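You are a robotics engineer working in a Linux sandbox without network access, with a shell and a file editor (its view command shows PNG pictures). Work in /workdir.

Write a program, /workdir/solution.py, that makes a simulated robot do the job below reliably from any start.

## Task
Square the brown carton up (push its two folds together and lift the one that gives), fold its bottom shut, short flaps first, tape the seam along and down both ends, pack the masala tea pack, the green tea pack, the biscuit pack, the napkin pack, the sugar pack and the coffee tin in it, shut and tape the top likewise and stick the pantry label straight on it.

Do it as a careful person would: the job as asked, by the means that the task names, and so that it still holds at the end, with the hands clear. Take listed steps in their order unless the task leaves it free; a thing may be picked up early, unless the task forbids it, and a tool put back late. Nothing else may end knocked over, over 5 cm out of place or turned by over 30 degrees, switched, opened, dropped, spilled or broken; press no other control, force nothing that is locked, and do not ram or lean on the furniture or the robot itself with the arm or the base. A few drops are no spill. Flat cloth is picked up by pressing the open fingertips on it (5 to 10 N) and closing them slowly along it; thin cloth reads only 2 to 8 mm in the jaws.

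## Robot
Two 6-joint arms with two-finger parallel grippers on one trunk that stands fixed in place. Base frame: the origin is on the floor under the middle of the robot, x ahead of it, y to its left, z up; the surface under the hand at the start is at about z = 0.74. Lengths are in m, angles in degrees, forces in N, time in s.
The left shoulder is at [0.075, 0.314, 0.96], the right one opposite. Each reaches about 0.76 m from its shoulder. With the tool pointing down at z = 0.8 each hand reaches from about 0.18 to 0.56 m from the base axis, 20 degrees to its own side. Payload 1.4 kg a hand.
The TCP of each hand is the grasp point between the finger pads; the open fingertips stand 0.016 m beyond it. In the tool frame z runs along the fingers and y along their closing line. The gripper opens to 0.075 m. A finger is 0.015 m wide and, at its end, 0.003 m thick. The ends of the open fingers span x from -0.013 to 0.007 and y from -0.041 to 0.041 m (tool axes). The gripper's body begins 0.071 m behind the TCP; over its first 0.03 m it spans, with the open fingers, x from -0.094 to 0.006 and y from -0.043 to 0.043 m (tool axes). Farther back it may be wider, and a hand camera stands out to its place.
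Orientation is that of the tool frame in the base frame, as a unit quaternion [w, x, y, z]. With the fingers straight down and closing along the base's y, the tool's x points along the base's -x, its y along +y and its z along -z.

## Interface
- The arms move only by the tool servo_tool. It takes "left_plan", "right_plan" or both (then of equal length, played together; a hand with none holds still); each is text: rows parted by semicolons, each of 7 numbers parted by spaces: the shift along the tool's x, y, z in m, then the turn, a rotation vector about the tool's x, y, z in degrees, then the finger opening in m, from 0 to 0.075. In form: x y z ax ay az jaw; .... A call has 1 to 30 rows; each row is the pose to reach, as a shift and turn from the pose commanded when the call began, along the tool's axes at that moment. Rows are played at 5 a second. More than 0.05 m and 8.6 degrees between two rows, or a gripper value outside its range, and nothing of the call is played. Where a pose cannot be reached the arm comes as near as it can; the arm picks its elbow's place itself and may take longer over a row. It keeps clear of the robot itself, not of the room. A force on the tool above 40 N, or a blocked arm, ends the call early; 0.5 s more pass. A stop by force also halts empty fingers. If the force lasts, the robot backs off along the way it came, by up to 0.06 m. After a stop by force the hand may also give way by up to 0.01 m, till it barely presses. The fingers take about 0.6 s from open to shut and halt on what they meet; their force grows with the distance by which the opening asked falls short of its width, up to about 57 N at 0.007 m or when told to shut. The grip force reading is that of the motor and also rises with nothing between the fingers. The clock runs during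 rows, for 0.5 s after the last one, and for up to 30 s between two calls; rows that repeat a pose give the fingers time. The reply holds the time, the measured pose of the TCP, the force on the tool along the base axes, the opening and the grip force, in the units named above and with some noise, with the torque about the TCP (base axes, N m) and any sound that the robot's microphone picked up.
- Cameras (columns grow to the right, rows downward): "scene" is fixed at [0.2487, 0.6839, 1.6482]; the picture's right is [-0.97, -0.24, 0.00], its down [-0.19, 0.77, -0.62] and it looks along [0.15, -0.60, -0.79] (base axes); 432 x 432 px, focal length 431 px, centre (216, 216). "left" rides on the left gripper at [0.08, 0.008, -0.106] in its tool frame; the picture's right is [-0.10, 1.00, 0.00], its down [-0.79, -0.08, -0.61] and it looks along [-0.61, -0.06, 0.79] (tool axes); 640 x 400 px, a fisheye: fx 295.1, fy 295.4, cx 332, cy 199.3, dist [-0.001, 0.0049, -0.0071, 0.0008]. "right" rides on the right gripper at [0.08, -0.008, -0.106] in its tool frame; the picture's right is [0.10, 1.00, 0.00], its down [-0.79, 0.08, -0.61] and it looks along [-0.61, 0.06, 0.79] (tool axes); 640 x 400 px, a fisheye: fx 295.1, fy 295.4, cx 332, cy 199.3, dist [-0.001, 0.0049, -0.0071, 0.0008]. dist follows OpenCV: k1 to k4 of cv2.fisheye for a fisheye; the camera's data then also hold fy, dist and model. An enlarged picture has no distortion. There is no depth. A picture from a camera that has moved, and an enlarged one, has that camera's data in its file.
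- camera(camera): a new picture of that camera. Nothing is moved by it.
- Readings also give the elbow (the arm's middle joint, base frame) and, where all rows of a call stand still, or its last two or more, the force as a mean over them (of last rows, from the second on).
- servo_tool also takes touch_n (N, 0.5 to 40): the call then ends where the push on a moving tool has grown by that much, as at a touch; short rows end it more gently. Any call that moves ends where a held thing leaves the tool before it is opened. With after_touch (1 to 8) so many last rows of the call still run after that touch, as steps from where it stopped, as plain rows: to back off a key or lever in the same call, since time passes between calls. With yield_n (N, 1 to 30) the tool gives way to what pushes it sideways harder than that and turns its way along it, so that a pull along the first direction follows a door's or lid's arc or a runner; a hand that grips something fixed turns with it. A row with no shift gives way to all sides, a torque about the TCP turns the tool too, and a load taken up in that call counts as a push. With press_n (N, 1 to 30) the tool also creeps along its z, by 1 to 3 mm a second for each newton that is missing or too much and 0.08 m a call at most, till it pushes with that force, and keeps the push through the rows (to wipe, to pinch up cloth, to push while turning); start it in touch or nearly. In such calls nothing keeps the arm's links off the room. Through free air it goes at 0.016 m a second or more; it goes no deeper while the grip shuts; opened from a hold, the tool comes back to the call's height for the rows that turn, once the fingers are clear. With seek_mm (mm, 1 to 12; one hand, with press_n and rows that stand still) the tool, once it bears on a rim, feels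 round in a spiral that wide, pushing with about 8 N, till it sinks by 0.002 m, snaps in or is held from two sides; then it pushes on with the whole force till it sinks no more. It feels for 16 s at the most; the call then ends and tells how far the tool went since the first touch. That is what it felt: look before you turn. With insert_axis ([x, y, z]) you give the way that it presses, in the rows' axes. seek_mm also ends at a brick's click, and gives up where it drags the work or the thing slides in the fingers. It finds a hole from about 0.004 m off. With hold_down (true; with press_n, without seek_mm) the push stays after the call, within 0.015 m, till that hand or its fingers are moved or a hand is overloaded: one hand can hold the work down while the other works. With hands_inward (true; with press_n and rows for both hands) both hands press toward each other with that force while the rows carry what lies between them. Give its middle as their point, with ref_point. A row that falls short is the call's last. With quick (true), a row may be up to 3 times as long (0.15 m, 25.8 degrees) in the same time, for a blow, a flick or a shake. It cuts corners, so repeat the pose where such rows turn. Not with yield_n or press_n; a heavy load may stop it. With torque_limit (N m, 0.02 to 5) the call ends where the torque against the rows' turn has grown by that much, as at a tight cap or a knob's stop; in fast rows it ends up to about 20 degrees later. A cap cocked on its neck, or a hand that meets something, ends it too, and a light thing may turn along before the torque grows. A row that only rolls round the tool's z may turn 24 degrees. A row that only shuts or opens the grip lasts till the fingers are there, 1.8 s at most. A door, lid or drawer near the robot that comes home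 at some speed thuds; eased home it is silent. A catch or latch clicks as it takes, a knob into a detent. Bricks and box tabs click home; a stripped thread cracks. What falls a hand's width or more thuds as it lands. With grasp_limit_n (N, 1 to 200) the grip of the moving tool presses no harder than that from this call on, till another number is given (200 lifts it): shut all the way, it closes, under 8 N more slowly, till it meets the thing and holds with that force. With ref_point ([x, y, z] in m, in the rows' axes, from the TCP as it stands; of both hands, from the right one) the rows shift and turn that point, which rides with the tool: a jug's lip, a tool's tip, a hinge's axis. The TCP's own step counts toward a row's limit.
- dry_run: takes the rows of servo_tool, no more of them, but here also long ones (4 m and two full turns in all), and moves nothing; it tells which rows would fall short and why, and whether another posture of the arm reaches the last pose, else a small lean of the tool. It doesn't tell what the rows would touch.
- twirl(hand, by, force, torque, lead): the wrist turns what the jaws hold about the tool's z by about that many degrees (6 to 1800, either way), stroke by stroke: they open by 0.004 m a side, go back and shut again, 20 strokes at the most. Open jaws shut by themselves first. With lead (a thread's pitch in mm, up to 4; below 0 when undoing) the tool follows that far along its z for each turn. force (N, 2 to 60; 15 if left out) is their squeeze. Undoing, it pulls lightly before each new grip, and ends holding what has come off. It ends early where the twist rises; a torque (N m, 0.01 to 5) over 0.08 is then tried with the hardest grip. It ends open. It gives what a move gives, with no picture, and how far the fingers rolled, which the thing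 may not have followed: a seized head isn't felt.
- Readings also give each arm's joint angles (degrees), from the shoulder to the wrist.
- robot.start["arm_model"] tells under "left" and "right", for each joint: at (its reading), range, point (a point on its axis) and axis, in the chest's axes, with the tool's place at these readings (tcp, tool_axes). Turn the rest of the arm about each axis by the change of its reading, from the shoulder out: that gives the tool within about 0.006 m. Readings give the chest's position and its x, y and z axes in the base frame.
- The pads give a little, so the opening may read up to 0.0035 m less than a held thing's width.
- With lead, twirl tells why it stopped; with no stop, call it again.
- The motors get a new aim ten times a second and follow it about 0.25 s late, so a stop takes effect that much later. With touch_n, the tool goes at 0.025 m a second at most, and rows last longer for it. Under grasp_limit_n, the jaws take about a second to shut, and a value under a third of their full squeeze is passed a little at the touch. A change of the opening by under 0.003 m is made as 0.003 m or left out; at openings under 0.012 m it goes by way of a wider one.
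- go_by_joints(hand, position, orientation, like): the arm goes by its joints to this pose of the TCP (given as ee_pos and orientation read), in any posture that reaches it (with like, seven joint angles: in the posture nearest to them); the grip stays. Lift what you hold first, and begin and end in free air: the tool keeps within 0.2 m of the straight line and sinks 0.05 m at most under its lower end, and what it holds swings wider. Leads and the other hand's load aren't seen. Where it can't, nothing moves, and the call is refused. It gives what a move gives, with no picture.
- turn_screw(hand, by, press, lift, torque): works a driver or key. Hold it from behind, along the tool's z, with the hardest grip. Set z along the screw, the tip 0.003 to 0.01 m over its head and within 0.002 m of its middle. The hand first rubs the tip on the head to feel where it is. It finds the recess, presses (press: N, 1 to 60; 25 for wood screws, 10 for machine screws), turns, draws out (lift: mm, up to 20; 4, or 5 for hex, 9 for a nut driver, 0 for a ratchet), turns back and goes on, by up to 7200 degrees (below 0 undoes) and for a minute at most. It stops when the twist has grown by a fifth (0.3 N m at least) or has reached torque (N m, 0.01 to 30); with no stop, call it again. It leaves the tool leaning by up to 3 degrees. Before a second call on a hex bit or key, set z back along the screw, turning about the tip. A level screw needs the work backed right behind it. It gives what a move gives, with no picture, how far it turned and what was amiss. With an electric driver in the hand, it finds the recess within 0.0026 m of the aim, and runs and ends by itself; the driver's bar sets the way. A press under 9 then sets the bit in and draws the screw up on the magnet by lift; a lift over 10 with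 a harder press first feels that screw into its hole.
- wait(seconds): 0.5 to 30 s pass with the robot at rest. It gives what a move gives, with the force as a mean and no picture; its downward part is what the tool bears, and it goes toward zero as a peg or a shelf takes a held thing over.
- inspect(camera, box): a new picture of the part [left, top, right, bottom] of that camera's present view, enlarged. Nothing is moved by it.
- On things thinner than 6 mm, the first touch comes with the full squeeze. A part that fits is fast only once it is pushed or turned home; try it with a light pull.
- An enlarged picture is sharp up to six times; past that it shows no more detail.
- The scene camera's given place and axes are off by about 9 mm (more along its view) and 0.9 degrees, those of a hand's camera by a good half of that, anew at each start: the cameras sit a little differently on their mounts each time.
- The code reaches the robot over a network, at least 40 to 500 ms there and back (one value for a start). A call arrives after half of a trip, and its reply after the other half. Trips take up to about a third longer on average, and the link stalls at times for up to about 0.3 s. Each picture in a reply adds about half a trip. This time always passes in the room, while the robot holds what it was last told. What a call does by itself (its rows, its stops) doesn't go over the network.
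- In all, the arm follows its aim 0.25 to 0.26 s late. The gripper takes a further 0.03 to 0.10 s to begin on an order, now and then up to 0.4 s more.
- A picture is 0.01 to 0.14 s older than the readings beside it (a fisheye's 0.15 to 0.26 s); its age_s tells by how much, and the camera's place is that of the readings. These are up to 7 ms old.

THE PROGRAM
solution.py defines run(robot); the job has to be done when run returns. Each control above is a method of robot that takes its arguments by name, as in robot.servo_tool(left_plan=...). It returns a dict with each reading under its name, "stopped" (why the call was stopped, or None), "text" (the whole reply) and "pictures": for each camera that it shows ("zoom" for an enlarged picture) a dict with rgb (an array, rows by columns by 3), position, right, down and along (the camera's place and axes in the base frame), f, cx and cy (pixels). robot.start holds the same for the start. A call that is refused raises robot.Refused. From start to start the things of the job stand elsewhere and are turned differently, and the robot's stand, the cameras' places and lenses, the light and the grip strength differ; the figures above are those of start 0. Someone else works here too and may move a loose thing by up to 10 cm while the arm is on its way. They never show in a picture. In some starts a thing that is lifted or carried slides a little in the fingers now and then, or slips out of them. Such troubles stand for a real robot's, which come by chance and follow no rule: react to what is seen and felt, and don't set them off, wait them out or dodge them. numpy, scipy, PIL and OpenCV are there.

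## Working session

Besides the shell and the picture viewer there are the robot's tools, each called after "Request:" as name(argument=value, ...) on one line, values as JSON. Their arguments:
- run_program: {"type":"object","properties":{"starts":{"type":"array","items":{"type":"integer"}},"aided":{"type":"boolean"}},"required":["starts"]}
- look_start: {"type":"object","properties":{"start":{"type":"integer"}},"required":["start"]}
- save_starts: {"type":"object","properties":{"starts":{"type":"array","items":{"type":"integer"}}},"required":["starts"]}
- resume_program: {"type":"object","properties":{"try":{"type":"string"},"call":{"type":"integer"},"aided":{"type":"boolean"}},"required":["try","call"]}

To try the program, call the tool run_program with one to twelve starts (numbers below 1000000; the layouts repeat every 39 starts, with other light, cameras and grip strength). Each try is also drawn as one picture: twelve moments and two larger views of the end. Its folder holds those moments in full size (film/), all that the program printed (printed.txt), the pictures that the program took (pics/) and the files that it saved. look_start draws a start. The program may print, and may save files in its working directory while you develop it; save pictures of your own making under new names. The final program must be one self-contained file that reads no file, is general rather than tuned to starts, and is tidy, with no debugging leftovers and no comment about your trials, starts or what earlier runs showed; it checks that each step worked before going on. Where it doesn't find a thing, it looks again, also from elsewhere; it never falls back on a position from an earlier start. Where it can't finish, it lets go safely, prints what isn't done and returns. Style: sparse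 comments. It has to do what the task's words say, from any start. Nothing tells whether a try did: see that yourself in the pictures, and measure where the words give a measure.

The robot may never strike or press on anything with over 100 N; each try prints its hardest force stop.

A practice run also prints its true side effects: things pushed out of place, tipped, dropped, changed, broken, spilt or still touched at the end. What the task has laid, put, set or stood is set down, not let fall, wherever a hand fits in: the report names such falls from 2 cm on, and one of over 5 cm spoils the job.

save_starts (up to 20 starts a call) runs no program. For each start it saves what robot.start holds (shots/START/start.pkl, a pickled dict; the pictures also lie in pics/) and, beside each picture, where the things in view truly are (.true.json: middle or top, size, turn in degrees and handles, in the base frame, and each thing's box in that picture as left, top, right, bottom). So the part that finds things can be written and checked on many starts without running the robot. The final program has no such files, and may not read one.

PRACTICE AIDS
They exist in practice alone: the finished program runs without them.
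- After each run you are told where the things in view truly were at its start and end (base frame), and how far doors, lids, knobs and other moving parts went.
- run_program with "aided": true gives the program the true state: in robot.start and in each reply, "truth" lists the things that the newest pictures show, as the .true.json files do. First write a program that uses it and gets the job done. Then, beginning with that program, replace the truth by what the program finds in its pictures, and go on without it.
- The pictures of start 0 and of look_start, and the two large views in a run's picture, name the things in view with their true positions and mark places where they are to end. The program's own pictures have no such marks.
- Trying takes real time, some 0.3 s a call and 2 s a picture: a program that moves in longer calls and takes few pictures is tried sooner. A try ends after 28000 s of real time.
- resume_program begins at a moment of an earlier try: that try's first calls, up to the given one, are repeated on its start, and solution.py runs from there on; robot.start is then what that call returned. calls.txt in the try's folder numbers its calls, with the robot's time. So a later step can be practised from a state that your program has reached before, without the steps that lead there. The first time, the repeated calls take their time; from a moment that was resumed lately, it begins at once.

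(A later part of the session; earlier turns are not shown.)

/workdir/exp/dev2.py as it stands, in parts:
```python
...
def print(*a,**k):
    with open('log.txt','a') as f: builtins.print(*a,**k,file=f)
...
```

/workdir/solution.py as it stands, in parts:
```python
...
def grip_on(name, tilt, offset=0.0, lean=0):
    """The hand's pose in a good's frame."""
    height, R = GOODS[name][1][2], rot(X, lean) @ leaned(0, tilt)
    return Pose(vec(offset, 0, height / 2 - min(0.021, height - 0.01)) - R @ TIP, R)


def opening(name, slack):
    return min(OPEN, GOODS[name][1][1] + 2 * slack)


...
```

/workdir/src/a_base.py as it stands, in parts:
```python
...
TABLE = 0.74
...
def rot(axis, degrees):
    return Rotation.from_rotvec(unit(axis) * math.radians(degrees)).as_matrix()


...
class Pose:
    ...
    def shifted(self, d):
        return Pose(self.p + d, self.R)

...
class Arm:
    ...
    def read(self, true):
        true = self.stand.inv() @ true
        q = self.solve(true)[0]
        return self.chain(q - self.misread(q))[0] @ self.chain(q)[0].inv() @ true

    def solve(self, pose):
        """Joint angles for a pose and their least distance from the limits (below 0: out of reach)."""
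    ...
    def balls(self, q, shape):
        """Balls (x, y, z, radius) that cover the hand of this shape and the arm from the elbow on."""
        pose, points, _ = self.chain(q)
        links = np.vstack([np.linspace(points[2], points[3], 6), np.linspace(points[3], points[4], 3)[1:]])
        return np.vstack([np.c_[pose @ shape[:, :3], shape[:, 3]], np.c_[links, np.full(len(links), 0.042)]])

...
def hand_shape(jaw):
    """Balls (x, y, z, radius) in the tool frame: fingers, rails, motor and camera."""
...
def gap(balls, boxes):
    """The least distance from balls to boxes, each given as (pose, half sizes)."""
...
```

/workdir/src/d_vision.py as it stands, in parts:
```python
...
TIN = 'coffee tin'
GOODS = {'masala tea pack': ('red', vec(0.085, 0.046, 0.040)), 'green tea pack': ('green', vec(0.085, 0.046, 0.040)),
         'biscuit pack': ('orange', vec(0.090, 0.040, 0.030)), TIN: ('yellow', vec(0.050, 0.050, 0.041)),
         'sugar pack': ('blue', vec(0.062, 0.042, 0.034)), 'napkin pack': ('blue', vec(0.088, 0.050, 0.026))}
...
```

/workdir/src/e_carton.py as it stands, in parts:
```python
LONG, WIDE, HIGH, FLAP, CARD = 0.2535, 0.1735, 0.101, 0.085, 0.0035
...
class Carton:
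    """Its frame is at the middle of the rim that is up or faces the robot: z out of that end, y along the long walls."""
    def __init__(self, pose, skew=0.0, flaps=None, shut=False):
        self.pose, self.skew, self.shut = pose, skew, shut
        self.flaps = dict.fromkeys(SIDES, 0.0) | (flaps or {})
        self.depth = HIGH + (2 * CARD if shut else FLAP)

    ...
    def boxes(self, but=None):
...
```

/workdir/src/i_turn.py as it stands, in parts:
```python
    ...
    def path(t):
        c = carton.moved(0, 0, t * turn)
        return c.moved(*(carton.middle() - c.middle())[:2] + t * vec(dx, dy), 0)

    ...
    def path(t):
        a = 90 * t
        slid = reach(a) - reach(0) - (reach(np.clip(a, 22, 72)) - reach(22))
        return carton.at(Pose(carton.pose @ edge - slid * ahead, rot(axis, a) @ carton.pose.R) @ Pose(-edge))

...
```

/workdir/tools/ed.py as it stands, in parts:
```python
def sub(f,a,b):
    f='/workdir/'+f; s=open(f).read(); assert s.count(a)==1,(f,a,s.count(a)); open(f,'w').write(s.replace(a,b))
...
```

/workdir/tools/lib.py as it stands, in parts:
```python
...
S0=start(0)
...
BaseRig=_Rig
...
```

```bash
cd /workdir && cat tools/t_clear.py tools/t_route.py exp/dev2.py; sed -n '/^TIN/,/^def find_gun/p' src/d_vision.py
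```

```text
import sys,time; sys.path.insert(0,'/workdir/tools')
import lib
from lib import *
class Rb: start=S0
g=BaseRig(Rb)
log=[]
def pick(rig,S,n,h,way): log.append(f'{n[:3]}:{h[0]}{way[0]}/{way[2]}'); return True
def put(rig,S,n,h,grip,goal): S.goods[n]=goal
def drag(rig,S,n,h,R,goal): log.append(f'{n[:3]}:DRAG{h[0]}{np.linalg.norm(goal.p-S.goods[n].p):.2f}'); S.goods[n]=goal
def slide_sheet(rig,S,P): log.append(f'[sheet {P.p[:2].round(2)} {yaw_of(P):.0f}]'); S.sheet=P
lib.pick,lib.put,lib.drag,lib.slide_sheet=pick,put,drag,slide_sheet
def fake(s):
    T=truths(s); S=object.__new__(Scene); S.carton=None; S.sheet=carton0(s)
    S.goods={n:Pose(T[n]['centre'],rot(Z,T[n]['yaw'])) for n in GOODS}
    t=T['pantry label']; S.label=Pose(t['centre'],rot(Z,wrap(t['yaw']+90,180)))
    c=S.sheet@SHEET[0]; S.gun=flat((max(.39,S.sheet.p[0]+.03),c[:,1].min()-.08,10),GUN_HEIGHT)
    px=max(max(p.p[0] for p in S.goods.values())+.06,.63)
    S.fixed=[box_of(Pose([px,.09,TABLE],rot(Y,30)),block((0,-.225,0),(.1,.225,.3))),box_of(S.label,FEEDER)]
    c=np.vstack([P@(CORNERS*h) for P,h in S.boxes()[2:]]); S.low,S.high=c[:,:2].min(0),c[:,:2].max(0); S.low[0]=max(S.low[0],.19); S.high[1]=max(S.high[1]+.03,.40)
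    return S
def draw(S):
    im=np.full((300,400,3),255,np.uint8); px=lambda p:np.c_[(0.55-p[:,1])*400,(0.85-p[:,0])*400].astype(np.int32)
    for P,h in S.boxes(): cv2.polylines(im,[cv2.convexHull(px(P@(CORNERS*h)))],True,(0,0,0))
    for P,h in Zs: cv2.polylines(im,[cv2.convexHull(px(P@(CORNERS*h)))],True,(255,0,0))
    cv2.rectangle(im,*map(tuple,px(np.array([S.low,S.high])).tolist()),(0,0,255)); return im
bad=[]; Zs=[]; _c=lib.clear
def cl(g,S,z,*a,**k): Zs[:]=z; return _c(g,S,z,*a,**k)
lib.clear=cl
if __name__=='__main__':
  for s in (map(int,sys.argv[1:]) if sys.argv[1:] else range(39)):
    S=fake(s); log.clear(); t0=time.time()
    try: make_room(g,S)
    except Failed as e: log.append('FAIL '+str(e))
    if 'FAIL' in log[-1]: bad.append(draw(S))
    print(s,f'{time.time()-t0:.0f}s',' '.join(log[:14]),log[-1] if len(log)>14 else '')
  if bad: save(grid(bad,3))
exec(open('/workdir/tools/lib.py').read())
c,n,st=pickle.load(open('/workdir/runs/080_start22/mark_strip1.pkl','rb')); g,S=thaw(st)
class Fake:
    pass
def fake(g):
    log=[]
    def move(left=None,right=None,**k):
        for h,p in (('left',left),('right',right)):
            if p is None: continue
            for w in (p if isinstance(p,list) else [p]):
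                if isinstance(w,tuple): g.cmd[h],g.jaw[h]=w
                elif isinstance(w,Pose): g.cmd[h]=w
                else: g.jaw[h]=w
                log.append((h,g.cmd[h]))
        g.feel()
    g.move=move; g.pose=lambda h:g.cmd[h]; g.rebase=lambda h:None
    return log
if __name__=='__main__':
    log=fake(g); _r=BaseRig.route
    def route(s,hand,a,b,room,m):
        t=time.time(); w=_r(s,hand,a,b,room,m)
        print(hand,m,w and len(w),f'{time.time()-t:.1f}s',w and round(1000*min(room(q) for p,r in zip(w,w[1:]) for q in np.linspace(p,r,40))),[round(1000*room(q)) for q in (a,b)],w and round(sum(np.abs(p-r)@SWEEP for p,r in zip(w,w[1:])),2),round(np.abs(a-b)@SWEEP,2)); return w
    BaseRig.route=route
    for turn in (-45,-90,-45):
        shove(g,S,0,0,turn)
        for h in HANDS: g.travel(h,vantage(g,h,np.vstack(S.carton.outline()),S.boxes()),S.boxes(),jaw=OPEN)


# ---- dev layer 2: logging robot, state snapshots
import time
def freeze(v):
    if isinstance(v,dict): return {k:freeze(x) for k,x in v.items()}
    if isinstance(v,(list,tuple)): return type(v)(freeze(x) for x in v)
    if type(v).__name__ in globals() and isinstance(globals()[type(v).__name__],type) and hasattr(v,'__dict__'):
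        return {'__c':type(v).__name__,**{k:freeze(x) for k,x in v.__dict__.items() if k not in('robot','rig') and not callable(x)}}
    return v
def thaw(v):
        d={k:thaw(x) for k,x in v.items() if k!='__c'}
        if '__c' not in v: return d
        o=object.__new__(globals()[v['__c']]); o.__dict__.update(d); return o
    if isinstance(v,(list,tuple)): return type(v)(thaw(x) for x in v)
    return v
class Spy:
    def __init__(s,robot): s.r=robot; s.start=robot.start; s.T=dict(truth(robot.start)); s.now=dict(s.T); s.n=0; s.t0=time.time()
    def __getattr__(s,k):
        f=getattr(s.r,k)
        if k=='Refused' or not callable(f): return f
        def call(**a):
            r=f(**a); s.n+=1; s.now=truth(r); s.T.update(s.now); return r
        return call
def mark(g,tag,*state):
    """snapshot for resuming: resume at the printed call"""
    g.wait(0.5) if hasattr(g,'wait') else setattr(g,'last',g.robot.wait(seconds=0.5))
    pickle.dump((g.last['clock'],g.robot.n,freeze((g,)+state)),open(f'mark_{tag}.pkl','wb'))
    print(f'[{tag} call {g.robot.n} t={g.last["clock"]:.0f} real {time.time()-g.robot.t0:.0f}]')
def restore(robot,run,tag):
    c,n,st=pickle.load(open(f'/workdir/runs/{run}/mark_{tag}.pkl','rb')); st=thaw(st); g=st[0]
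    g.__dict__.setdefault('weight',dict.fromkeys(HANDS)); g.heard=''
    old={h:g.reading(h) for h in HANDS}; g.robot=Spy(robot); g.robot.n=n; g.last=robot.start
    d=max(np.linalg.norm(g.reading(h).p-old[h].p) for h in HANDS)
    if d>0.002: print('RESUME MISMATCH',d)
    return st
def keepviews(g,tag,views):
    pickle.dump((freeze(views),dict(g.robot.T),g.grey,dict(g.robot.now)),open(f'views_{tag}.pkl','wb'))
def off(P,Q,per=360): return f"{np.round((P.p-Q.p)[:2]*1000).astype(int).tolist()} {wrap(yaw_of(P)-yaw_of(Q),per):.1f}"
def true_sheet(T):
    P=carton_pose({n:t for n,t in T.items()})[0]; return Pose([*P.p[:2],TABLE],rot(Z,yaw_of(P)))
def scene_errors(S,T):
    t=T['pantry label']; o=['label '+off(S.label,Pose(t['centre'],rot(Z,t['yaw']+90)),180),'gun '+off(S.gun,gun_truth(T))]
    if S.sheet is not None: o.append('sheet '+off(S.sheet,true_sheet(T),180))
    o+=[n[:3]+' '+off(P,Pose(T[n]['centre'],rot(Z,T[n]['yaw'])),180 if 'tin' not in n else .01) for n,P in S.goods.items()]
    print(' | '.join(o))
Rig=_Rig
def rp(g,tag):
    print(' ',tag,*[f"{h[0]} F{np.round(g.force(h)).astype(int).tolist()} w{g.width(h)}" for h in HANDS if np.linalg.norm(g.force(h))>2.5 or g.jaw[h]==0],cstate(g.robot.now),(g.ended or '')[:50])
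def true_good(g,n):
    t=g.robot.T[n]; return Pose(t['centre'],rot(Z,t['yaw']))
def traced(name,say):
    f=globals()[name]
    def w(*a,**k):
        r=f(*a,**k); s=say(r,*a,**k)
        if s: print(f't{a[0].last["clock"]:.0f} c{a[0].robot.n} {name}',s,(a[0].ended or '')[:60])
        return r
    globals()[name]=w
def carton_err(g,C):
    try: M,th=carton_mid(g.robot.now)
    except Exception: return 'unseen'
    y=M.R[:,1]; z=M.R[:,0]*np.sign(M.R[:,0]@C.pose.R[:,2]); y=y*np.sign(y@C.pose.R[:,1]); e=M.R@vec(0,-cosd(th),sind(th)); x=cross(y,z); e*=np.sign(e@x)
    return f"at {np.round(C.middle(),3).tolist()} yaw {C.yaw():.1f} err {np.round(1000*(C.middle()-M.p)).astype(int).tolist()} {wrap(C.yaw()-math.degrees(math.atan2(-y[0],y[1])),180):.1f} skew {C.skew:.1f}/{math.degrees(math.asin(e@y)):.1f} {[round(v) for v in C.flaps.values()]} {flaps(g.robot.now)}"
LOOKS=[]
_find_carton=find_carton
def find_carton(sight,guess,**k):
    r=_find_carton(sight,guess,**k); LOOKS.append(r[1])
    pickle.dump(freeze((sight.views,sight.grey,guess,k,r,SPY[0].now)),open(f'carton_{SPY[0].n:04d}.pkl','wb')); return r
SPY=[]
_si=Spy.__init__
def _init(s,robot): _si(s,robot); SPY[:]=[s]
Spy.__init__=_init
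per=lambda n: .01 if n==TIN else 180
traced('see_good',lambda r,g,S,n,h: f"{n[:3]} {r} err {off(S.goods[n],true_good(g,n),per(n))}")
traced('pick',lambda r,g,S,n,h,way: f"{n[:3]} {h} {way} {r is not None} w {g.width(h)} inhand {np.round(1000*(g.pose(h).inv()@true_good(g,n).p)).astype(int).tolist()} believed {r and np.round(1000*r.inv().p).astype(int).tolist()}")
traced('put',lambda r,g,S,n,h,grip,goal: f"{n[:3]} {r} {np.round(goal.p,3).tolist()} err {off(goal,true_good(g,n),per(n))}")
traced('drag',lambda r,g,S,n,h,R,goal: f"{n[:3]} {h} err {off(goal,true_good(g,n),per(n))}")
traced('see_sheet',lambda r,g,S: f"{np.round(r.p[:2],3).tolist()} {yaw_of(r):.0f} err {off(r,true_sheet(g.robot.now))}")
traced('see_carton',lambda r,g,S,**k: f"q{LOOKS[-1]:.2f} "+carton_err(g,r))
def grip_truth(g):
    return gun_full(g,g.robot.T).inv()@g.pose('right')
def gs(g,S,tag,grip,file='log.txt'):
    s=''
    if 'red tape gun' in g.robot.now:
        G=gun_full(g,g.robot.now); P=G.inv()@g.pose('right')
        s=f"a{math.degrees(math.atan2(P.R[0,2],-P.R[2,2])):.0f} tcp{np.round(1000*P.p).astype(int).tolist()}"
        try:
            O=Pose(carton_mid(g.robot.T)[0].p+HIGH/2*Z,S.carton.pose.R); s+=f" true{np.round(1000*(O.inv()@(G@ROLLER))).astype(int).tolist()} C{np.round(1000*O.p).astype(int).tolist()}"
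        except Exception: pass
    with open(file,'a') as f: builtins.print(' ',tag,s,'F',np.round(g.force('right')).astype(int).tolist(),' '.join(str(v) for k,v in g.last.items() if 'sound' in k or 'heard' in k),(g.ended or '')[:90],file=f)
traced('grasp_gun',lambda r,g,S,grip: f"{r} w {g.width('right')} gun {np.round(S.gun.p,3).tolist()} {yaw_of(S.gun):.0f} err {off(S.gun,gun_truth(g.robot.T))}")
import traceback,builtins
_play=Rig.play
def _logged(g,rows,**k):
    r=_play(g,rows,**k)
    with open('trace.txt','a') as f: builtins.print(g.robot.n,f"t{g.last['clock']:.0f}",'>'.join([s.name for s in traceback.extract_stack()[-6:-2] if s.name not in('w','<lambda>')][-2:]),*[f"{h[0]}{np.round(1000*g.pose(h).p).astype(int).tolist()}F{np.round(g.force(h)).astype(int).tolist()}w{1000*g.width(h):.0f}".replace(' ','') for h in rows],cstate(g.robot.now),file=f)
    if r: print(f'STOP c{g.robot.n}',[f.name for f in traceback.extract_stack()[-5:-2]],r.replace('approached as far as the arm can','')[:170],[g.joints(h).round().astype(int).tolist() for h in rows])
    return r
Rig.play=_logged
def print(*a,**k):
    with open('log.txt','a') as f: builtins.print(*a,**k,file=f)
def resumed(robot):
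    s=robot.start; best=None
    for f in sorted(glob.glob(f'/workdir/runs/*_start{start_no()}/marks.txt'),reverse=True):
        for line in open(f):
            tag,call,clock,*p=line.split()
            d=abs(float(clock)-s['clock'])*.002+np.abs(np.array(p,float)-(s['left_ee_pos']+s['right_ee_pos'])).max()
            if best is None or d<best[0]-2e-4: best=(d,f.split('/')[-2],tag)
    print('resume',best); return best[2],restore(robot,*best[1:])
_mark=mark
def mark(g,tag,*state):
    _mark(g,tag,*state)
    with open('marks.txt','a') as f: builtins.print(tag,g.robot.n,g.last['clock'],*g.last['left_ee_pos'],*g.last['right_ee_pos'],file=f)
_calibrate=calibrate
def calibrate(g,views,touches=()):
    if touches and SPY: pickle.dump(freeze((g,views,touches,g.robot.T)),open('stock.pkl','wb'))
    return _calibrate(g,views,touches)
def drive(robot,steps,stop=None):
    """steps: list of (tag, function(rig, scene))"""
    tag='stock'
    try:
        if robot.start.get('clock'): tag,(g,S)=resumed(robot)
        else:
            g=Rig(Spy(robot)); S=take_stock(g); scene_errors(S,g.robot.T); mark(g,'stock',S)
        tags=['stock']+[t for t,_ in steps]
        for tag,f in steps[tags.index(tag):]:
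            f(g,S); mark(g,tag,S)
            if tag==stop: break
        builtins.print('ok',tag)
    except Exception as e:
        print([(f.name,f.line[:60]) for f in traceback.extract_tb(e.__traceback__)[-3:]],repr(e)); builtins.print('FAILED',tag,repr(e)[:150])
TINTS = {'grey': ((0.03, -0.04), (-0.04, 0.06), 0.07), 'card': ((0.2, -0.27), (0.32, -0.47), 0.08),
         'red': ((0.35, -0.14), (1.3, -0.12), 0.17), 'green': ((-0.2, -0.25), (-0.7, -0.55), 0.11),
         'orange': ((0.42, -0.58), (0.58, -1.2), 0.09), 'yellow': ((0.18, -0.62), (0.26, -1.4), 0.08),
         'blue': ((-0.16, 0.22), (-0.6, 0.55), 0.1)}
CORNERS = np.array(list(itertools.product((-1, 1), repeat=3)), float)
TABLETOP = np.stack(np.meshgrid(np.arange(0.14, 0.92, 0.005), np.arange(-0.76, 0.56, 0.005), [0.0], indexing='ij'), -1)[:, :, 0]


def table_colour(views):
    """The median colour of the bare table in these pictures."""
    points = TABLETOP[24:100:2, 50:230:2] + TABLE * Z
    colours = np.vstack([v.sample(points)[v.sample(points, v.free.astype(np.uint8)) > 0] for v in views]).astype(float)
    return np.median(colours[np.ptp(colours, axis=1) < 0.3 * colours.max(1)], axis=0)


class Patch(View):
    """Part of a hand's picture, sorted by colour: round a point without distortion, or on given points."""

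    def __init__(self, view, grey, centre=None, radius=None, size=128, points=None):
        if points is None:
            d = centre - view.pose.p
            R, spread = frame(d, x=view.pose.R[:, 0]), min(radius / math.sqrt(max(d @ d - radius ** 2, 1e-6)), 2.0)
            super().__init__(dict(rgb=view.rgb, position=view.pose.p, along=R[:, 2], right=R[:, 0], f=size / 2 / spread, cx=size / 2, cy=size / 2))
            points = view.pose.p + self.rays(np.stack(np.indices((size, size))[::-1], -1))
        self.rgb = view.sample(points, cv2.GaussianBlur(view.rgb, (0, 0), 0.6))
        self.free = view.sample(points, view.free.astype(np.float32)) > 0.99
        logs = np.log((self.rgb + 6.0) / (grey + 6.0))
        self.tint = logs[..., ::2] - logs[..., 1:2]
        self.light = logs[..., 1]
        self.dark = np.clip((-0.75 - logs.max(2)) / 0.2 + 0.5, 0, 1)
        plain = self.free & (self.like('grey') > 0.5) & (self.dark < 0.5)
        self.light = self.light - (np.clip(np.median(self.light[plain]), -0.3, 0.2) if plain.sum() > 200 else 0)
        self.white = np.clip((self.light - 0.13) / 0.14, 0, 1) * (np.linalg.norm(self.tint, axis=2) < 0.3)
        self.table = self.like('grey') * (1 - self.white) * np.clip((self.light + 0.6) / 0.3, 0, 1)

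    def like(self, *names):
        """For each pixel, from 0 to 1, whether it has one of these colours."""
        total = 0
        for name in names:
            a, b, width = map(np.array, TINTS[name])
            t = np.clip((self.tint - a) @ (b - a) / ((b - a) @ (b - a)), 0, 1)
            total = np.maximum(total, np.clip(1.5 - np.linalg.norm(self.tint - a - t[..., None] * (b - a), axis=2) / width, 0, 1))
        return total

    def cover(self, parts):
        mask = np.zeros(self.free.shape, np.uint8)
        for part in parts:
            cv2.fillConvexPoly(mask, cv2.convexHull(np.clip(self.project(part) * 16, -1e5, 1e5).astype(np.int32)), 1, shift=4)
        return mask


def climb(score, x, step, finest=0.05):
    """Pattern search for the highest score."""
    x, step, best, size = np.array(x, float), np.array(step, float), score(x), 1.0
    random = np.random.default_rng(0)
    while size > finest:
        before = best
        for d in np.vstack([np.eye(len(x)), random.normal(size=(len(x), len(x))) * 0.6]) * step * size:
            for sign in (1, -1):
                moved = False
                while (s := score(x + sign * d)) > best:
                    x, best, moved = x + sign * d, s, True
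                if moved:
                    break
        size *= 0.5 if best <= before + 1e-4 * abs(before) else 0.9
    return x, best


class Fit:
    """Moves a shape of convex parts till it covers the most evidence (+1 for the thing, -1 against it, 0 unknown)."""

    def __init__(self, patches, evidence, shape, starts, step, prior=None):
        maps = [(evidence(p) * p.free).astype(np.float32) for p in patches]
        area = sum(p.cover(shape(starts[0])).sum() for p in patches) + 1.0

        def score(x):
            parts = shape(x)
            return sum(np.vdot(p.cover(parts), m) for p, m in zip(patches, maps)) / area - (prior(x) if prior else 0)

        starts = sorted(starts, key=score, reverse=True)[:3]
        rough = max((climb(score, x, step, 0.4) for x in starts), key=lambda r: r[1])[0]
        self.x = climb(score, rough, np.array(step) / 2, 0.07)[0]
        inside = [p.cover(shape(self.x)) for p in patches]
        ring = [cv2.dilate(c, np.ones((9, 9), np.uint8)) - cv2.dilate(c, np.ones((3, 3), np.uint8)) for c in inside]
        mean = lambda masks: sum(np.vdot(c, m) for c, m in zip(masks, maps)) / (sum(np.vdot(c, np.abs(m)) for c, m in zip(masks, maps)) + 30)
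        self.inside, self.quality = mean(inside), (mean(inside) - mean(ring)) / 2


def flat(x, z):
    return Pose([x[0], x[1], z], rot(Z, x[2]))


def yaw_of(pose):
    return math.degrees(math.atan2(pose.R[1, 0], pose.R[0, 0]))


def box_of(pose, part):
    return pose @ Pose((part.max(0) + part.min(0)) / 2), np.ptp(part, axis=0) / 2


def drum(radius, low, high, centre=(0, 0)):
    return np.array([(centre[0] + radius * cosd(a), centre[1] + radius * sind(a), z) for a in range(0, 360, 20) for z in (low, high)])


def block(low, high):
    return (vec(*low) + high) / 2 + CORNERS * (vec(*high) - low) / 2


class Sight:
    """A set of pictures in which things are looked for."""

    def __init__(self, rig, views):
        self.views, self.grey = views, rig.grey
        self.levels = {}

    def worth(self, view, points):
        d = view.pose.p - points
        far = np.linalg.norm(d, axis=-1)
        return view.sample(points, view.free.astype(np.float32)) * np.clip(d[..., 2] / far, 0.05, 1) / np.maximum(far, 0.25)

    def patches(self, centre, radius, size=128, most=4):
        points = centre + 0.5 * radius * CORNERS[None] * (1, 1, 0.3)
        worth = [(w > 0).mean() ** 2 * w.mean() for w in (self.worth(v, points) for v in self.views)]
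        chosen = [self.views[k] for k in np.argsort(worth)[::-1][:most] if worth[k] >= 0.2 * max(worth)]
        return [Patch(v, self.grey[v.hand], centre, radius, size) for v in chosen]

    def plan(self, z, measure):
        """A map of the table at this height with the mean, over the pictures, of what the measure gives."""
        if z not in self.levels:
            points = TABLETOP + z * Z
            self.levels[z] = [(Patch(v, self.grey[v.hand], points=points), self.worth(v, points) ** 2) for v in self.views]
        return sum(measure(p) * w for p, w in self.levels[z]) / (sum(w for _, w in self.levels[z]) + 0.3)


def peaks(plan, width, count=3):
    plan = cv2.GaussianBlur(plan, (0, 0), width / 0.005)
    found = []
    for _ in range(count):
        at = TABLETOP.reshape(-1, 3)[plan.argmax()]
        if found and plan.max() < 0.3 * found[0][1]:
            break
        found.append((at[:2], plan.max()))
        plan = plan * (np.linalg.norm(TABLETOP - at, axis=2) > 3 * width)
    return [at for at, _ in found]


def outside(boxes, margin=0.0):
    """The cells of the table's map that lie under none of these boxes."""
    taken = np.zeros(TABLETOP.shape[:2], np.uint8)
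    for pose, half in boxes:
        cells = (pose @ (CORNERS * (half + margin)) - TABLETOP[0, 0])[:, 1::-1] / 0.005
        cv2.fillConvexPoly(taken, cv2.convexHull(np.round(cells * 8).astype(np.int32)), 1, shift=3)
    return taken == 0


def search(sight, evidence, shape, places, yaws, z, radius, size=128, step=0.01):
    """The best fit of a shape that rests on the table, from any of these places and turns."""
    fits = [Fit(sight.patches(vec(*at[:2], z), radius, size), evidence, lambda x: [flat(x, z) @ part for part in shape],
                [vec(*at[:2], yaw) for yaw in yaws], (step, step, 10)) for at in places]
    best = max(fits, key=lambda f: f.quality)
    return flat(best.x, z), best.quality


TIN = 'coffee tin'
GOODS = {'masala tea pack': ('red', vec(0.085, 0.046, 0.040)), 'green tea pack': ('green', vec(0.085, 0.046, 0.040)),
         'biscuit pack': ('orange', vec(0.090, 0.040, 0.030)), TIN: ('yellow', vec(0.050, 0.050, 0.041)),
         'sugar pack': ('blue', vec(0.062, 0.042, 0.034)), 'napkin pack': ('blue', vec(0.088, 0.050, 0.026))}
GUN_HEIGHT, LABEL_HEIGHT = TABLE + 0.029, 0.815
GUN = [drum(0.053, -0.024, 0.024), block((-0.19, -0.039, -0.015), (-0.062, -0.015, 0.015))]
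GUN_HEAD = block((0.04, -0.072, -0.027), (0.118, 0, 0.027))
SHEET_TOP = 0.011
SHEET = [block((-0.1355, -0.2965, 0), (0.1355, 0.1265, SHEET_TOP))]
LABEL, FEEDER = block((-0.057, -0.038, 0), (0.057, 0.038, 0)), block((-0.034, -0.059, -0.075), (0.086, 0.059, 0))


def find_good(sight, name, taken=(), near=None):
    """A good on the table or, if its last pose is given, near that and at that height."""
    colour, size = GOODS[name]
    pale = name not in (TIN, 'biscuit pack')
    z = TABLE + size[2] / 2 if near is None else near.p[2]

    def evidence(p):
        return np.maximum(p.like(colour), pale * p.white) - p.table - p.like('card') * (0.3 if colour == 'red' else 1)

    shape = [drum(size[0] / 2, -size[2] / 2, size[2] / 2) if name == TIN else CORNERS * size / 2]
    if near is not None:
        pose, quality = search(sight, evidence, shape, [near.p], yaw_of(near) + vec(-30, -15, 0, 15, 30), z, 0.08, 128, 0.006)
        if quality > 0.65:
            return pose, quality
    plan = sight.plan(round(z, 2) + 0.01, lambda p: p.like(colour)) * outside(taken, 0.008)
    if name == 'napkin pack':
        plan = sight.plan(round(z, 2) + 0.01, lambda p: p.white) * np.minimum(cv2.GaussianBlur(plan, (0, 0), 4), 0.05) * outside(taken, 0.015)
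    plan = plan * (1 if near is None else np.linalg.norm(TABLETOP[..., :2] - near.p[:2], axis=2) < 0.15)
    return search(sight, evidence, shape, peaks(plan, 0.015), range(0, 180, 20), z, 0.085, 96, 0.008)


def gun_colours(p):
    return p.like('red', 'orange') - p.table - p.like('card')


def find_gun(sight, taken=(), near=None):
```

```bash
cd /workdir && cat tools/ed.py tools/lib.py | head -60 && python - <<'E'
import sys; sys.path.insert(0,'tools')
from ed import *
sub('src/e_carton.py',"self.depth = HIGH + (2 * CARD if shut else FLAP)","self.depth = HIGH + (0.002 if shut else FLAP)")
E
grep -n "depth" src/*.py | grep -v "^src/e_carton" | cut -c1-170
```

```text
def sub(f,a,b):
    f='/workdir/'+f; s=open(f).read(); assert s.count(a)==1,(f,a,s.count(a)); open(f,'w').write(s.replace(a,b))
def between(f,a,b,new):
    f='/workdir/'+f; s=open(f).read(); i=s.index(a); j=s.index(b,i+1) if b else len(s); open(f,'w').write(s[:i]+new+s[j:])
import glob,json,sys,pickle,os
from PIL import Image
src=''.join(open(f).read() for f in sorted(glob.glob('/workdir/src/*.py')))+open('/workdir/exp/dev.py').read()+open('/workdir/exp/dev2.py').read()
exec(compile(src,'lib','exec'))
def load(png):
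    d=json.load(open(png[:-4]+'.json')); d['rgb']=np.array(Image.open(png).convert('RGB')); return View(d)
def save(a,f='/tmp/m.png'): Image.fromarray(np.asarray(a,np.uint8)).save(f)
def lastrun(): return sorted(glob.glob('/workdir/runs/*'))[-1]
def truths(s):
    T={}
    for c in ['scene','right','left']:
        for t in json.load(open(f'/workdir/shots/{s}/pics/000_{c}.true.json'))['things']: T[t['name']]=t
    return T
def start(s): return pickle.load(open(f'/workdir/shots/{s}/start.pkl','rb'))
S0=start(0)
ARM={h:Arm(S0['arm_model'][h],np.array(S0['chest position'])) for h in HANDS}
ITEMS=['masala tea pack','green tea pack','biscuit pack','napkin pack','sugar pack','coffee tin']
def carton0(s):
    T=truths(s)
    if 'brown carton' in T: c=T['brown carton']; return Pose([*c['centre'][:2],TABLE],rot(Z,c['yaw']+90))
    for n,off in (('left wall',(0,.04)),('back wall',(0,-.17))):
        t=T.get('brown carton '+n)
        if t:
            R=rot(Z,math.degrees(math.atan2(-t['axis'][1],-t['axis'][0]))); return Pose(vec(*t['centre'][:2],TABLE)-R@vec(*off,0),R)
def surveyed(run):
    """offline rig, calibrated views, seen points, truth"""
    S,pics,T=pickle.load(open(f'/workdir/runs/{run}/survey.pkl','rb'))
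    class Rb: start=S
    g=_Rig(Rb); views=[]
    for h,p,jaw in pics[:14]:
        v=View(p); v.hand,v.jaw,v.read=h,jaw,v.pose@g.given[h].inv(); views.append(g.place(v))
    f=f'/workdir/runs/{run}/calib.pkl'
    if os.path.exists(f):
        z,m,pts=pickle.load(open(f,'rb'))
        for h in HANDS: g.arm[h].zero=z[h]; g.mount[h]=Pose(*m[h])
        for v in views: g.place(v)
    else:
        pts=calibrate(g,views); pickle.dump(({h:g.arm[h].zero for h in HANDS},{h:(g.mount[h].p,g.mount[h].R) for h in HANDS},pts),open(f,'wb'))
    return g,views,pts,T
def boxlines(im,v,P,half,col=(255,0,255),k=1):
    c=np.array(list(itertools.product((-1,1),repeat=3)))*half
    for i,j in itertools.combinations(range(8),2):
        if (c[i]!=c[j]).sum()==1: cv2.polylines(im,[np.round((v.project(P@np.linspace(c[i],c[j],8))+.5)*k*8-4).astype(np.int32)],False,col,1,cv2.LINE_AA,3)
def grid(ims,cols):
    ims=list(ims)+[0*ims[0]]*(-len(ims)%cols); return np.vstack([np.hstack(ims[k:k+cols]) for k in range(0,len(ims),cols)])
import builtins; print=builtins.print
np.set_printoptions(suppress=True,linewidth=200,precision=3)
BaseRig=_Rig
def stocked(run):
    """offline rig, calibrated views, points, truth from either kind of survey"""
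    f=f'/workdir/runs/{run}/stocked.pkl'
    if os.path.exists(f): return thaw(pickle.load(open(f,'rb')))
    if os.path.exists(f'/workdir/runs/{run}/stock.pkl'):
        g,views,touches,T=thaw(pickle.load(open(f'/workdir/runs/{run}/stock.pkl','rb'))); pts=calibrate(g,views,touches)
    else:
        g,views,pts,T=surveyed(run); g.grey={h:table_colour([v for v in views if v.hand==h]) for h in HANDS}
src/h_square.py:66:        depth, tilt = np.interp(a, (10, 45), (-0.004, 0.015)), np.interp(a, (12, 45), (18, 12))
src/h_square.py:69:        y = pivot - WIDE * cosd(a) + depth * min(0.2, cosd(a) / sind(a)) - CARD / 2 * (a > 45)
src/h_square.py:70:        return poking(y - away, floor + CARD + WIDE * sind(a) - depth + away, tilt, firm * push, firm * press)
src/i_turn.py:76:    edge = vec(WIDE / 2, 0, -carton.depth)
src/i_turn.py:115:    foot = crease @ vec(carton.depth, 0, -WIDE)
src/i_turn.py:119:        return Pose(foot - R @ vec(carton.depth, 0, -WIDE) + lift * Z, R)
src/i_turn.py:154:        scene.carton = carton.at(Pose([*goal.p[:2], TABLE + carton.depth], crease.R)).moved(*end - WIDE / 2 * crease.R[:2, 0] - goal.p[:2], 0)
src/j_flaps.py:9:    depth = p @ (cosd(30) * Z + sind(30) * out)
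src/j_flaps.py:10:    tip, back = p[depth[:6].argmin()], p[18 + depth[18:24].argmin()]
```

```bash
cd /workdir && cat > /tmp/p1.py <<'E'
exec(open('/workdir/tools/lib.py').read())
class Rb: start=S0
g=BaseRig(Rb)
C=Carton(Pose([.33,.05,TABLE+.103]),shut=True); B=C.boxes()
def slot(n,x,y,h): return Pose([.33+x,.05+y,TABLE+.008+h+GOODS[n][1][2]/2],rot(Z,-90))
for n,y,h,ways in (('masala tea pack',-.074,0,[(t,o) for t in (15,20,25,30,35) for o in (-.025,-.015)]),('napkin pack',.02,0,[(t,o) for t in (-16,-8,0,8,15) for o in (-.015,0,.015,.024)]),(TIN,.003,.026,[(t,0) for t in (-16,-8,0,8,16,24)]),('sugar pack',.003,.03,[(t,o) for t in (-16,-8,0,8,16,24) for o in (0,.012)])):
    for w in ways:
        o=[]
        for x in (.031,-.031):
            at=slot(n,x,y,h)@grip_on(n,*w)
            def ends(p):
                q,r=g.arm['left'].solve(p); b=g.arm['left'].balls(q,hand_shape(opening(n,.004))); return round(1000*gap(b,[B[k] for k in (4,5,6,7)])),round(1000*gap(b,B[:4])),round(r)
            o.append([ends(at.shifted(u*Z)) for u in (0,.045)])
        print(n[:4],w,*o)
E
python /tmp/p1.py
```

```text
masa (15, -0.025) [(0, 3, 54), (0, 3, 46)] [(0, 3, 62), (0, 3, 53)]
masa (15, -0.015) [(-6, 3, 54), (-6, 3, 45)] [(-6, 3, 61), (-6, 3, 52)]
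masa (20, -0.025) [(8, 3, 60), (8, 3, 52)] [(8, 3, 61), (8, 3, 59)]
masa (20, -0.015) [(-2, 3, 60), (-2, 3, 51)] [(-2, 3, 63), (-2, 3, 58)]
masa (25, -0.025) [(15, 3, 66), (15, 3, 58)] [(15, 3, 56), (15, 3, 59)]
masa (25, -0.015) [(7, 3, 66), (7, 3, 57)] [(7, 3, 58), (7, 3, 61)]
masa (30, -0.025) [(8, 3, 65), (8, 3, 63)] [(8, 3, 52), (8, 3, 55)]
masa (30, -0.015) [(16, 3, 66), (16, 3, 63)] [(16, 3, 53), (16, 3, 57)]
masa (35, -0.025) [(2, 3, 61), (2, 3, 61)] [(2, 3, 47), (2, 3, 50)]
masa (35, -0.015) [(12, 3, 61), (12, 3, 61)] [(12, 3, 49), (12, 3, 52)]
napk (-16, -0.015) [(21, 1, 31), (30, 1, 24)] [(21, 1, 37), (30, 1, 29)]
napk (-16, 0) [(13, 1, 29), (25, 1, 22)] [(13, 1, 35), (25, 1, 27)]
napk (-16, 0.015) [(-2, 1, 26), (10, 1, 19)] [(-2, 1, 32), (10, 1, 25)]
napk (-16, 0.024) [(-11, 1, 24), (1, 1, 17)] [(-11, 1, 31), (1, 1, 24)]
napk (-8, -0.015) [(0, 1, 40), (9, 1, 32)] [(0, 1, 45), (9, 1, 37)]
napk (-8, 0) [(15, 1, 38), (21, 1, 30)] [(15, 1, 44), (21, 1, 35)]
napk (-8, 0.015) [(20, 1, 36), (20, 1, 28)] [(20, 1, 42), (20, 1, 34)]
napk (-8, 0.024) [(11, 1, 34), (11, 1, 27)] [(11, 1, 41), (11, 1, 33)]
napk (0, -0.015) [(-20, 1, 47), (-11, 1, 39)] [(-20, 1, 54), (-11, 1, 45)]
napk (0, 0) [(-5, 1, 46), (-2, 1, 38)] [(-5, 1, 52), (-2, 1, 43)]
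napk (0, 0.015) [(10, 1, 44), (12, 1, 37)] [(10, 1, 51), (12, 1, 42)]
napk (0, 0.024) [(19, 1, 43), (20, 1, 36)] [(19, 1, 50), (20, 1, 41)]
napk (8, -0.015) [(-10, 1, 55), (-10, 1, 46)] [(-10, 1, 55), (-10, 1, 52)]
napk (8, 0) [(-23, 1, 54), (-23, 1, 45)] [(-23, 1, 58), (-23, 1, 51)]
napk (8, 0.015) [(-8, 1, 53), (-8, 1, 44)] [(-8, 1, 59), (-8, 1, 50)]
napk (8, 0.024) [(1, 1, 52), (1, 1, 44)] [(1, 1, 59), (1, 1, 50)]
napk (15, -0.015) [(-10, 1, 61), (-10, 1, 52)] [(-10, 1, 49), (-10, 1, 53)]
napk (15, 0) [(-11, 1, 60), (-11, 1, 52)] [(-11, 1, 52), (-11, 1, 55)]
napk (15, 0.015) [(-22, 1, 60), (-22, 1, 51)] [(-22, 1, 55), (-22, 1, 57)]
napk (15, 0.024) [(-13, 1, 59), (-13, 1, 51)] [(-13, 1, 56), (-13, 1, 57)]
coff (-16, 0) [(6, 1, 20), (8, 1, 12)] [(6, 1, 26), (8, 1, 18)]
coff (-8, 0) [(18, 1, 29), (18, 1, 21)] [(18, 1, 35), (18, 1, 27)]
coff (0, 0) [(12, 1, 38), (30, 1, 30)] [(12, 1, 44), (30, 1, 35)]
coff (8, 0) [(-6, 1, 46), (15, 1, 37)] [(-6, 1, 52), (15, 1, 43)]
coff (16, 0) [(-22, 1, 54), (-5, 1, 45)] [(-22, 1, 57), (-5, 1, 50)]
coff (24, 0) [(-12, 1, 61), (-12, 1, 52)] [(-12, 1, 50), (-12, 1, 54)]
suga (-16, 0) [(5, 4, 21), (8, 4, 13)] [(5, 4, 27), (8, 4, 19)]
suga (-16, 0.012) [(-4, 4, 18), (-4, 4, 11)] [(-4, 4, 25), (-4, 4, 17)]
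suga (-8, 0) [(18, 4, 30), (18, 4, 22)] [(18, 4, 36), (18, 4, 27)]
suga (-8, 0.012) [(6, 4, 28), (6, 4, 20)] [(6, 4, 34), (6, 4, 26)]
suga (0, 0) [(12, 4, 39), (30, 4, 30)] [(12, 4, 44), (30, 4, 35)]
suga (0, 0.012) [(18, 4, 37), (18, 4, 29)] [(18, 4, 43), (18, 4, 34)]
suga (8, 0) [(-6, 4, 47), (12, 4, 38)] [(-6, 4, 53), (12, 4, 43)]
suga (8, 0.012) [(6, 4, 46), (19, 4, 37)] [(6, 4, 52), (19, 4, 43)]
suga (16, 0) [(-22, 4, 54), (-8, 4, 45)] [(-22, 4, 56), (-8, 4, 51)]
suga (16, 0.012) [(-10, 4, 54), (-3, 4, 45)] [(-10, 4, 59), (-3, 4, 51)]
suga (24, 0) [(-12, 4, 62), (-12, 4, 52)] [(-12, 4, 50), (-12, 4, 54)]
suga (24, 0.012) [(-24, 4, 62), (-24, 4, 52)] [(-24, 4, 52), (-24, 4, 56)]
```

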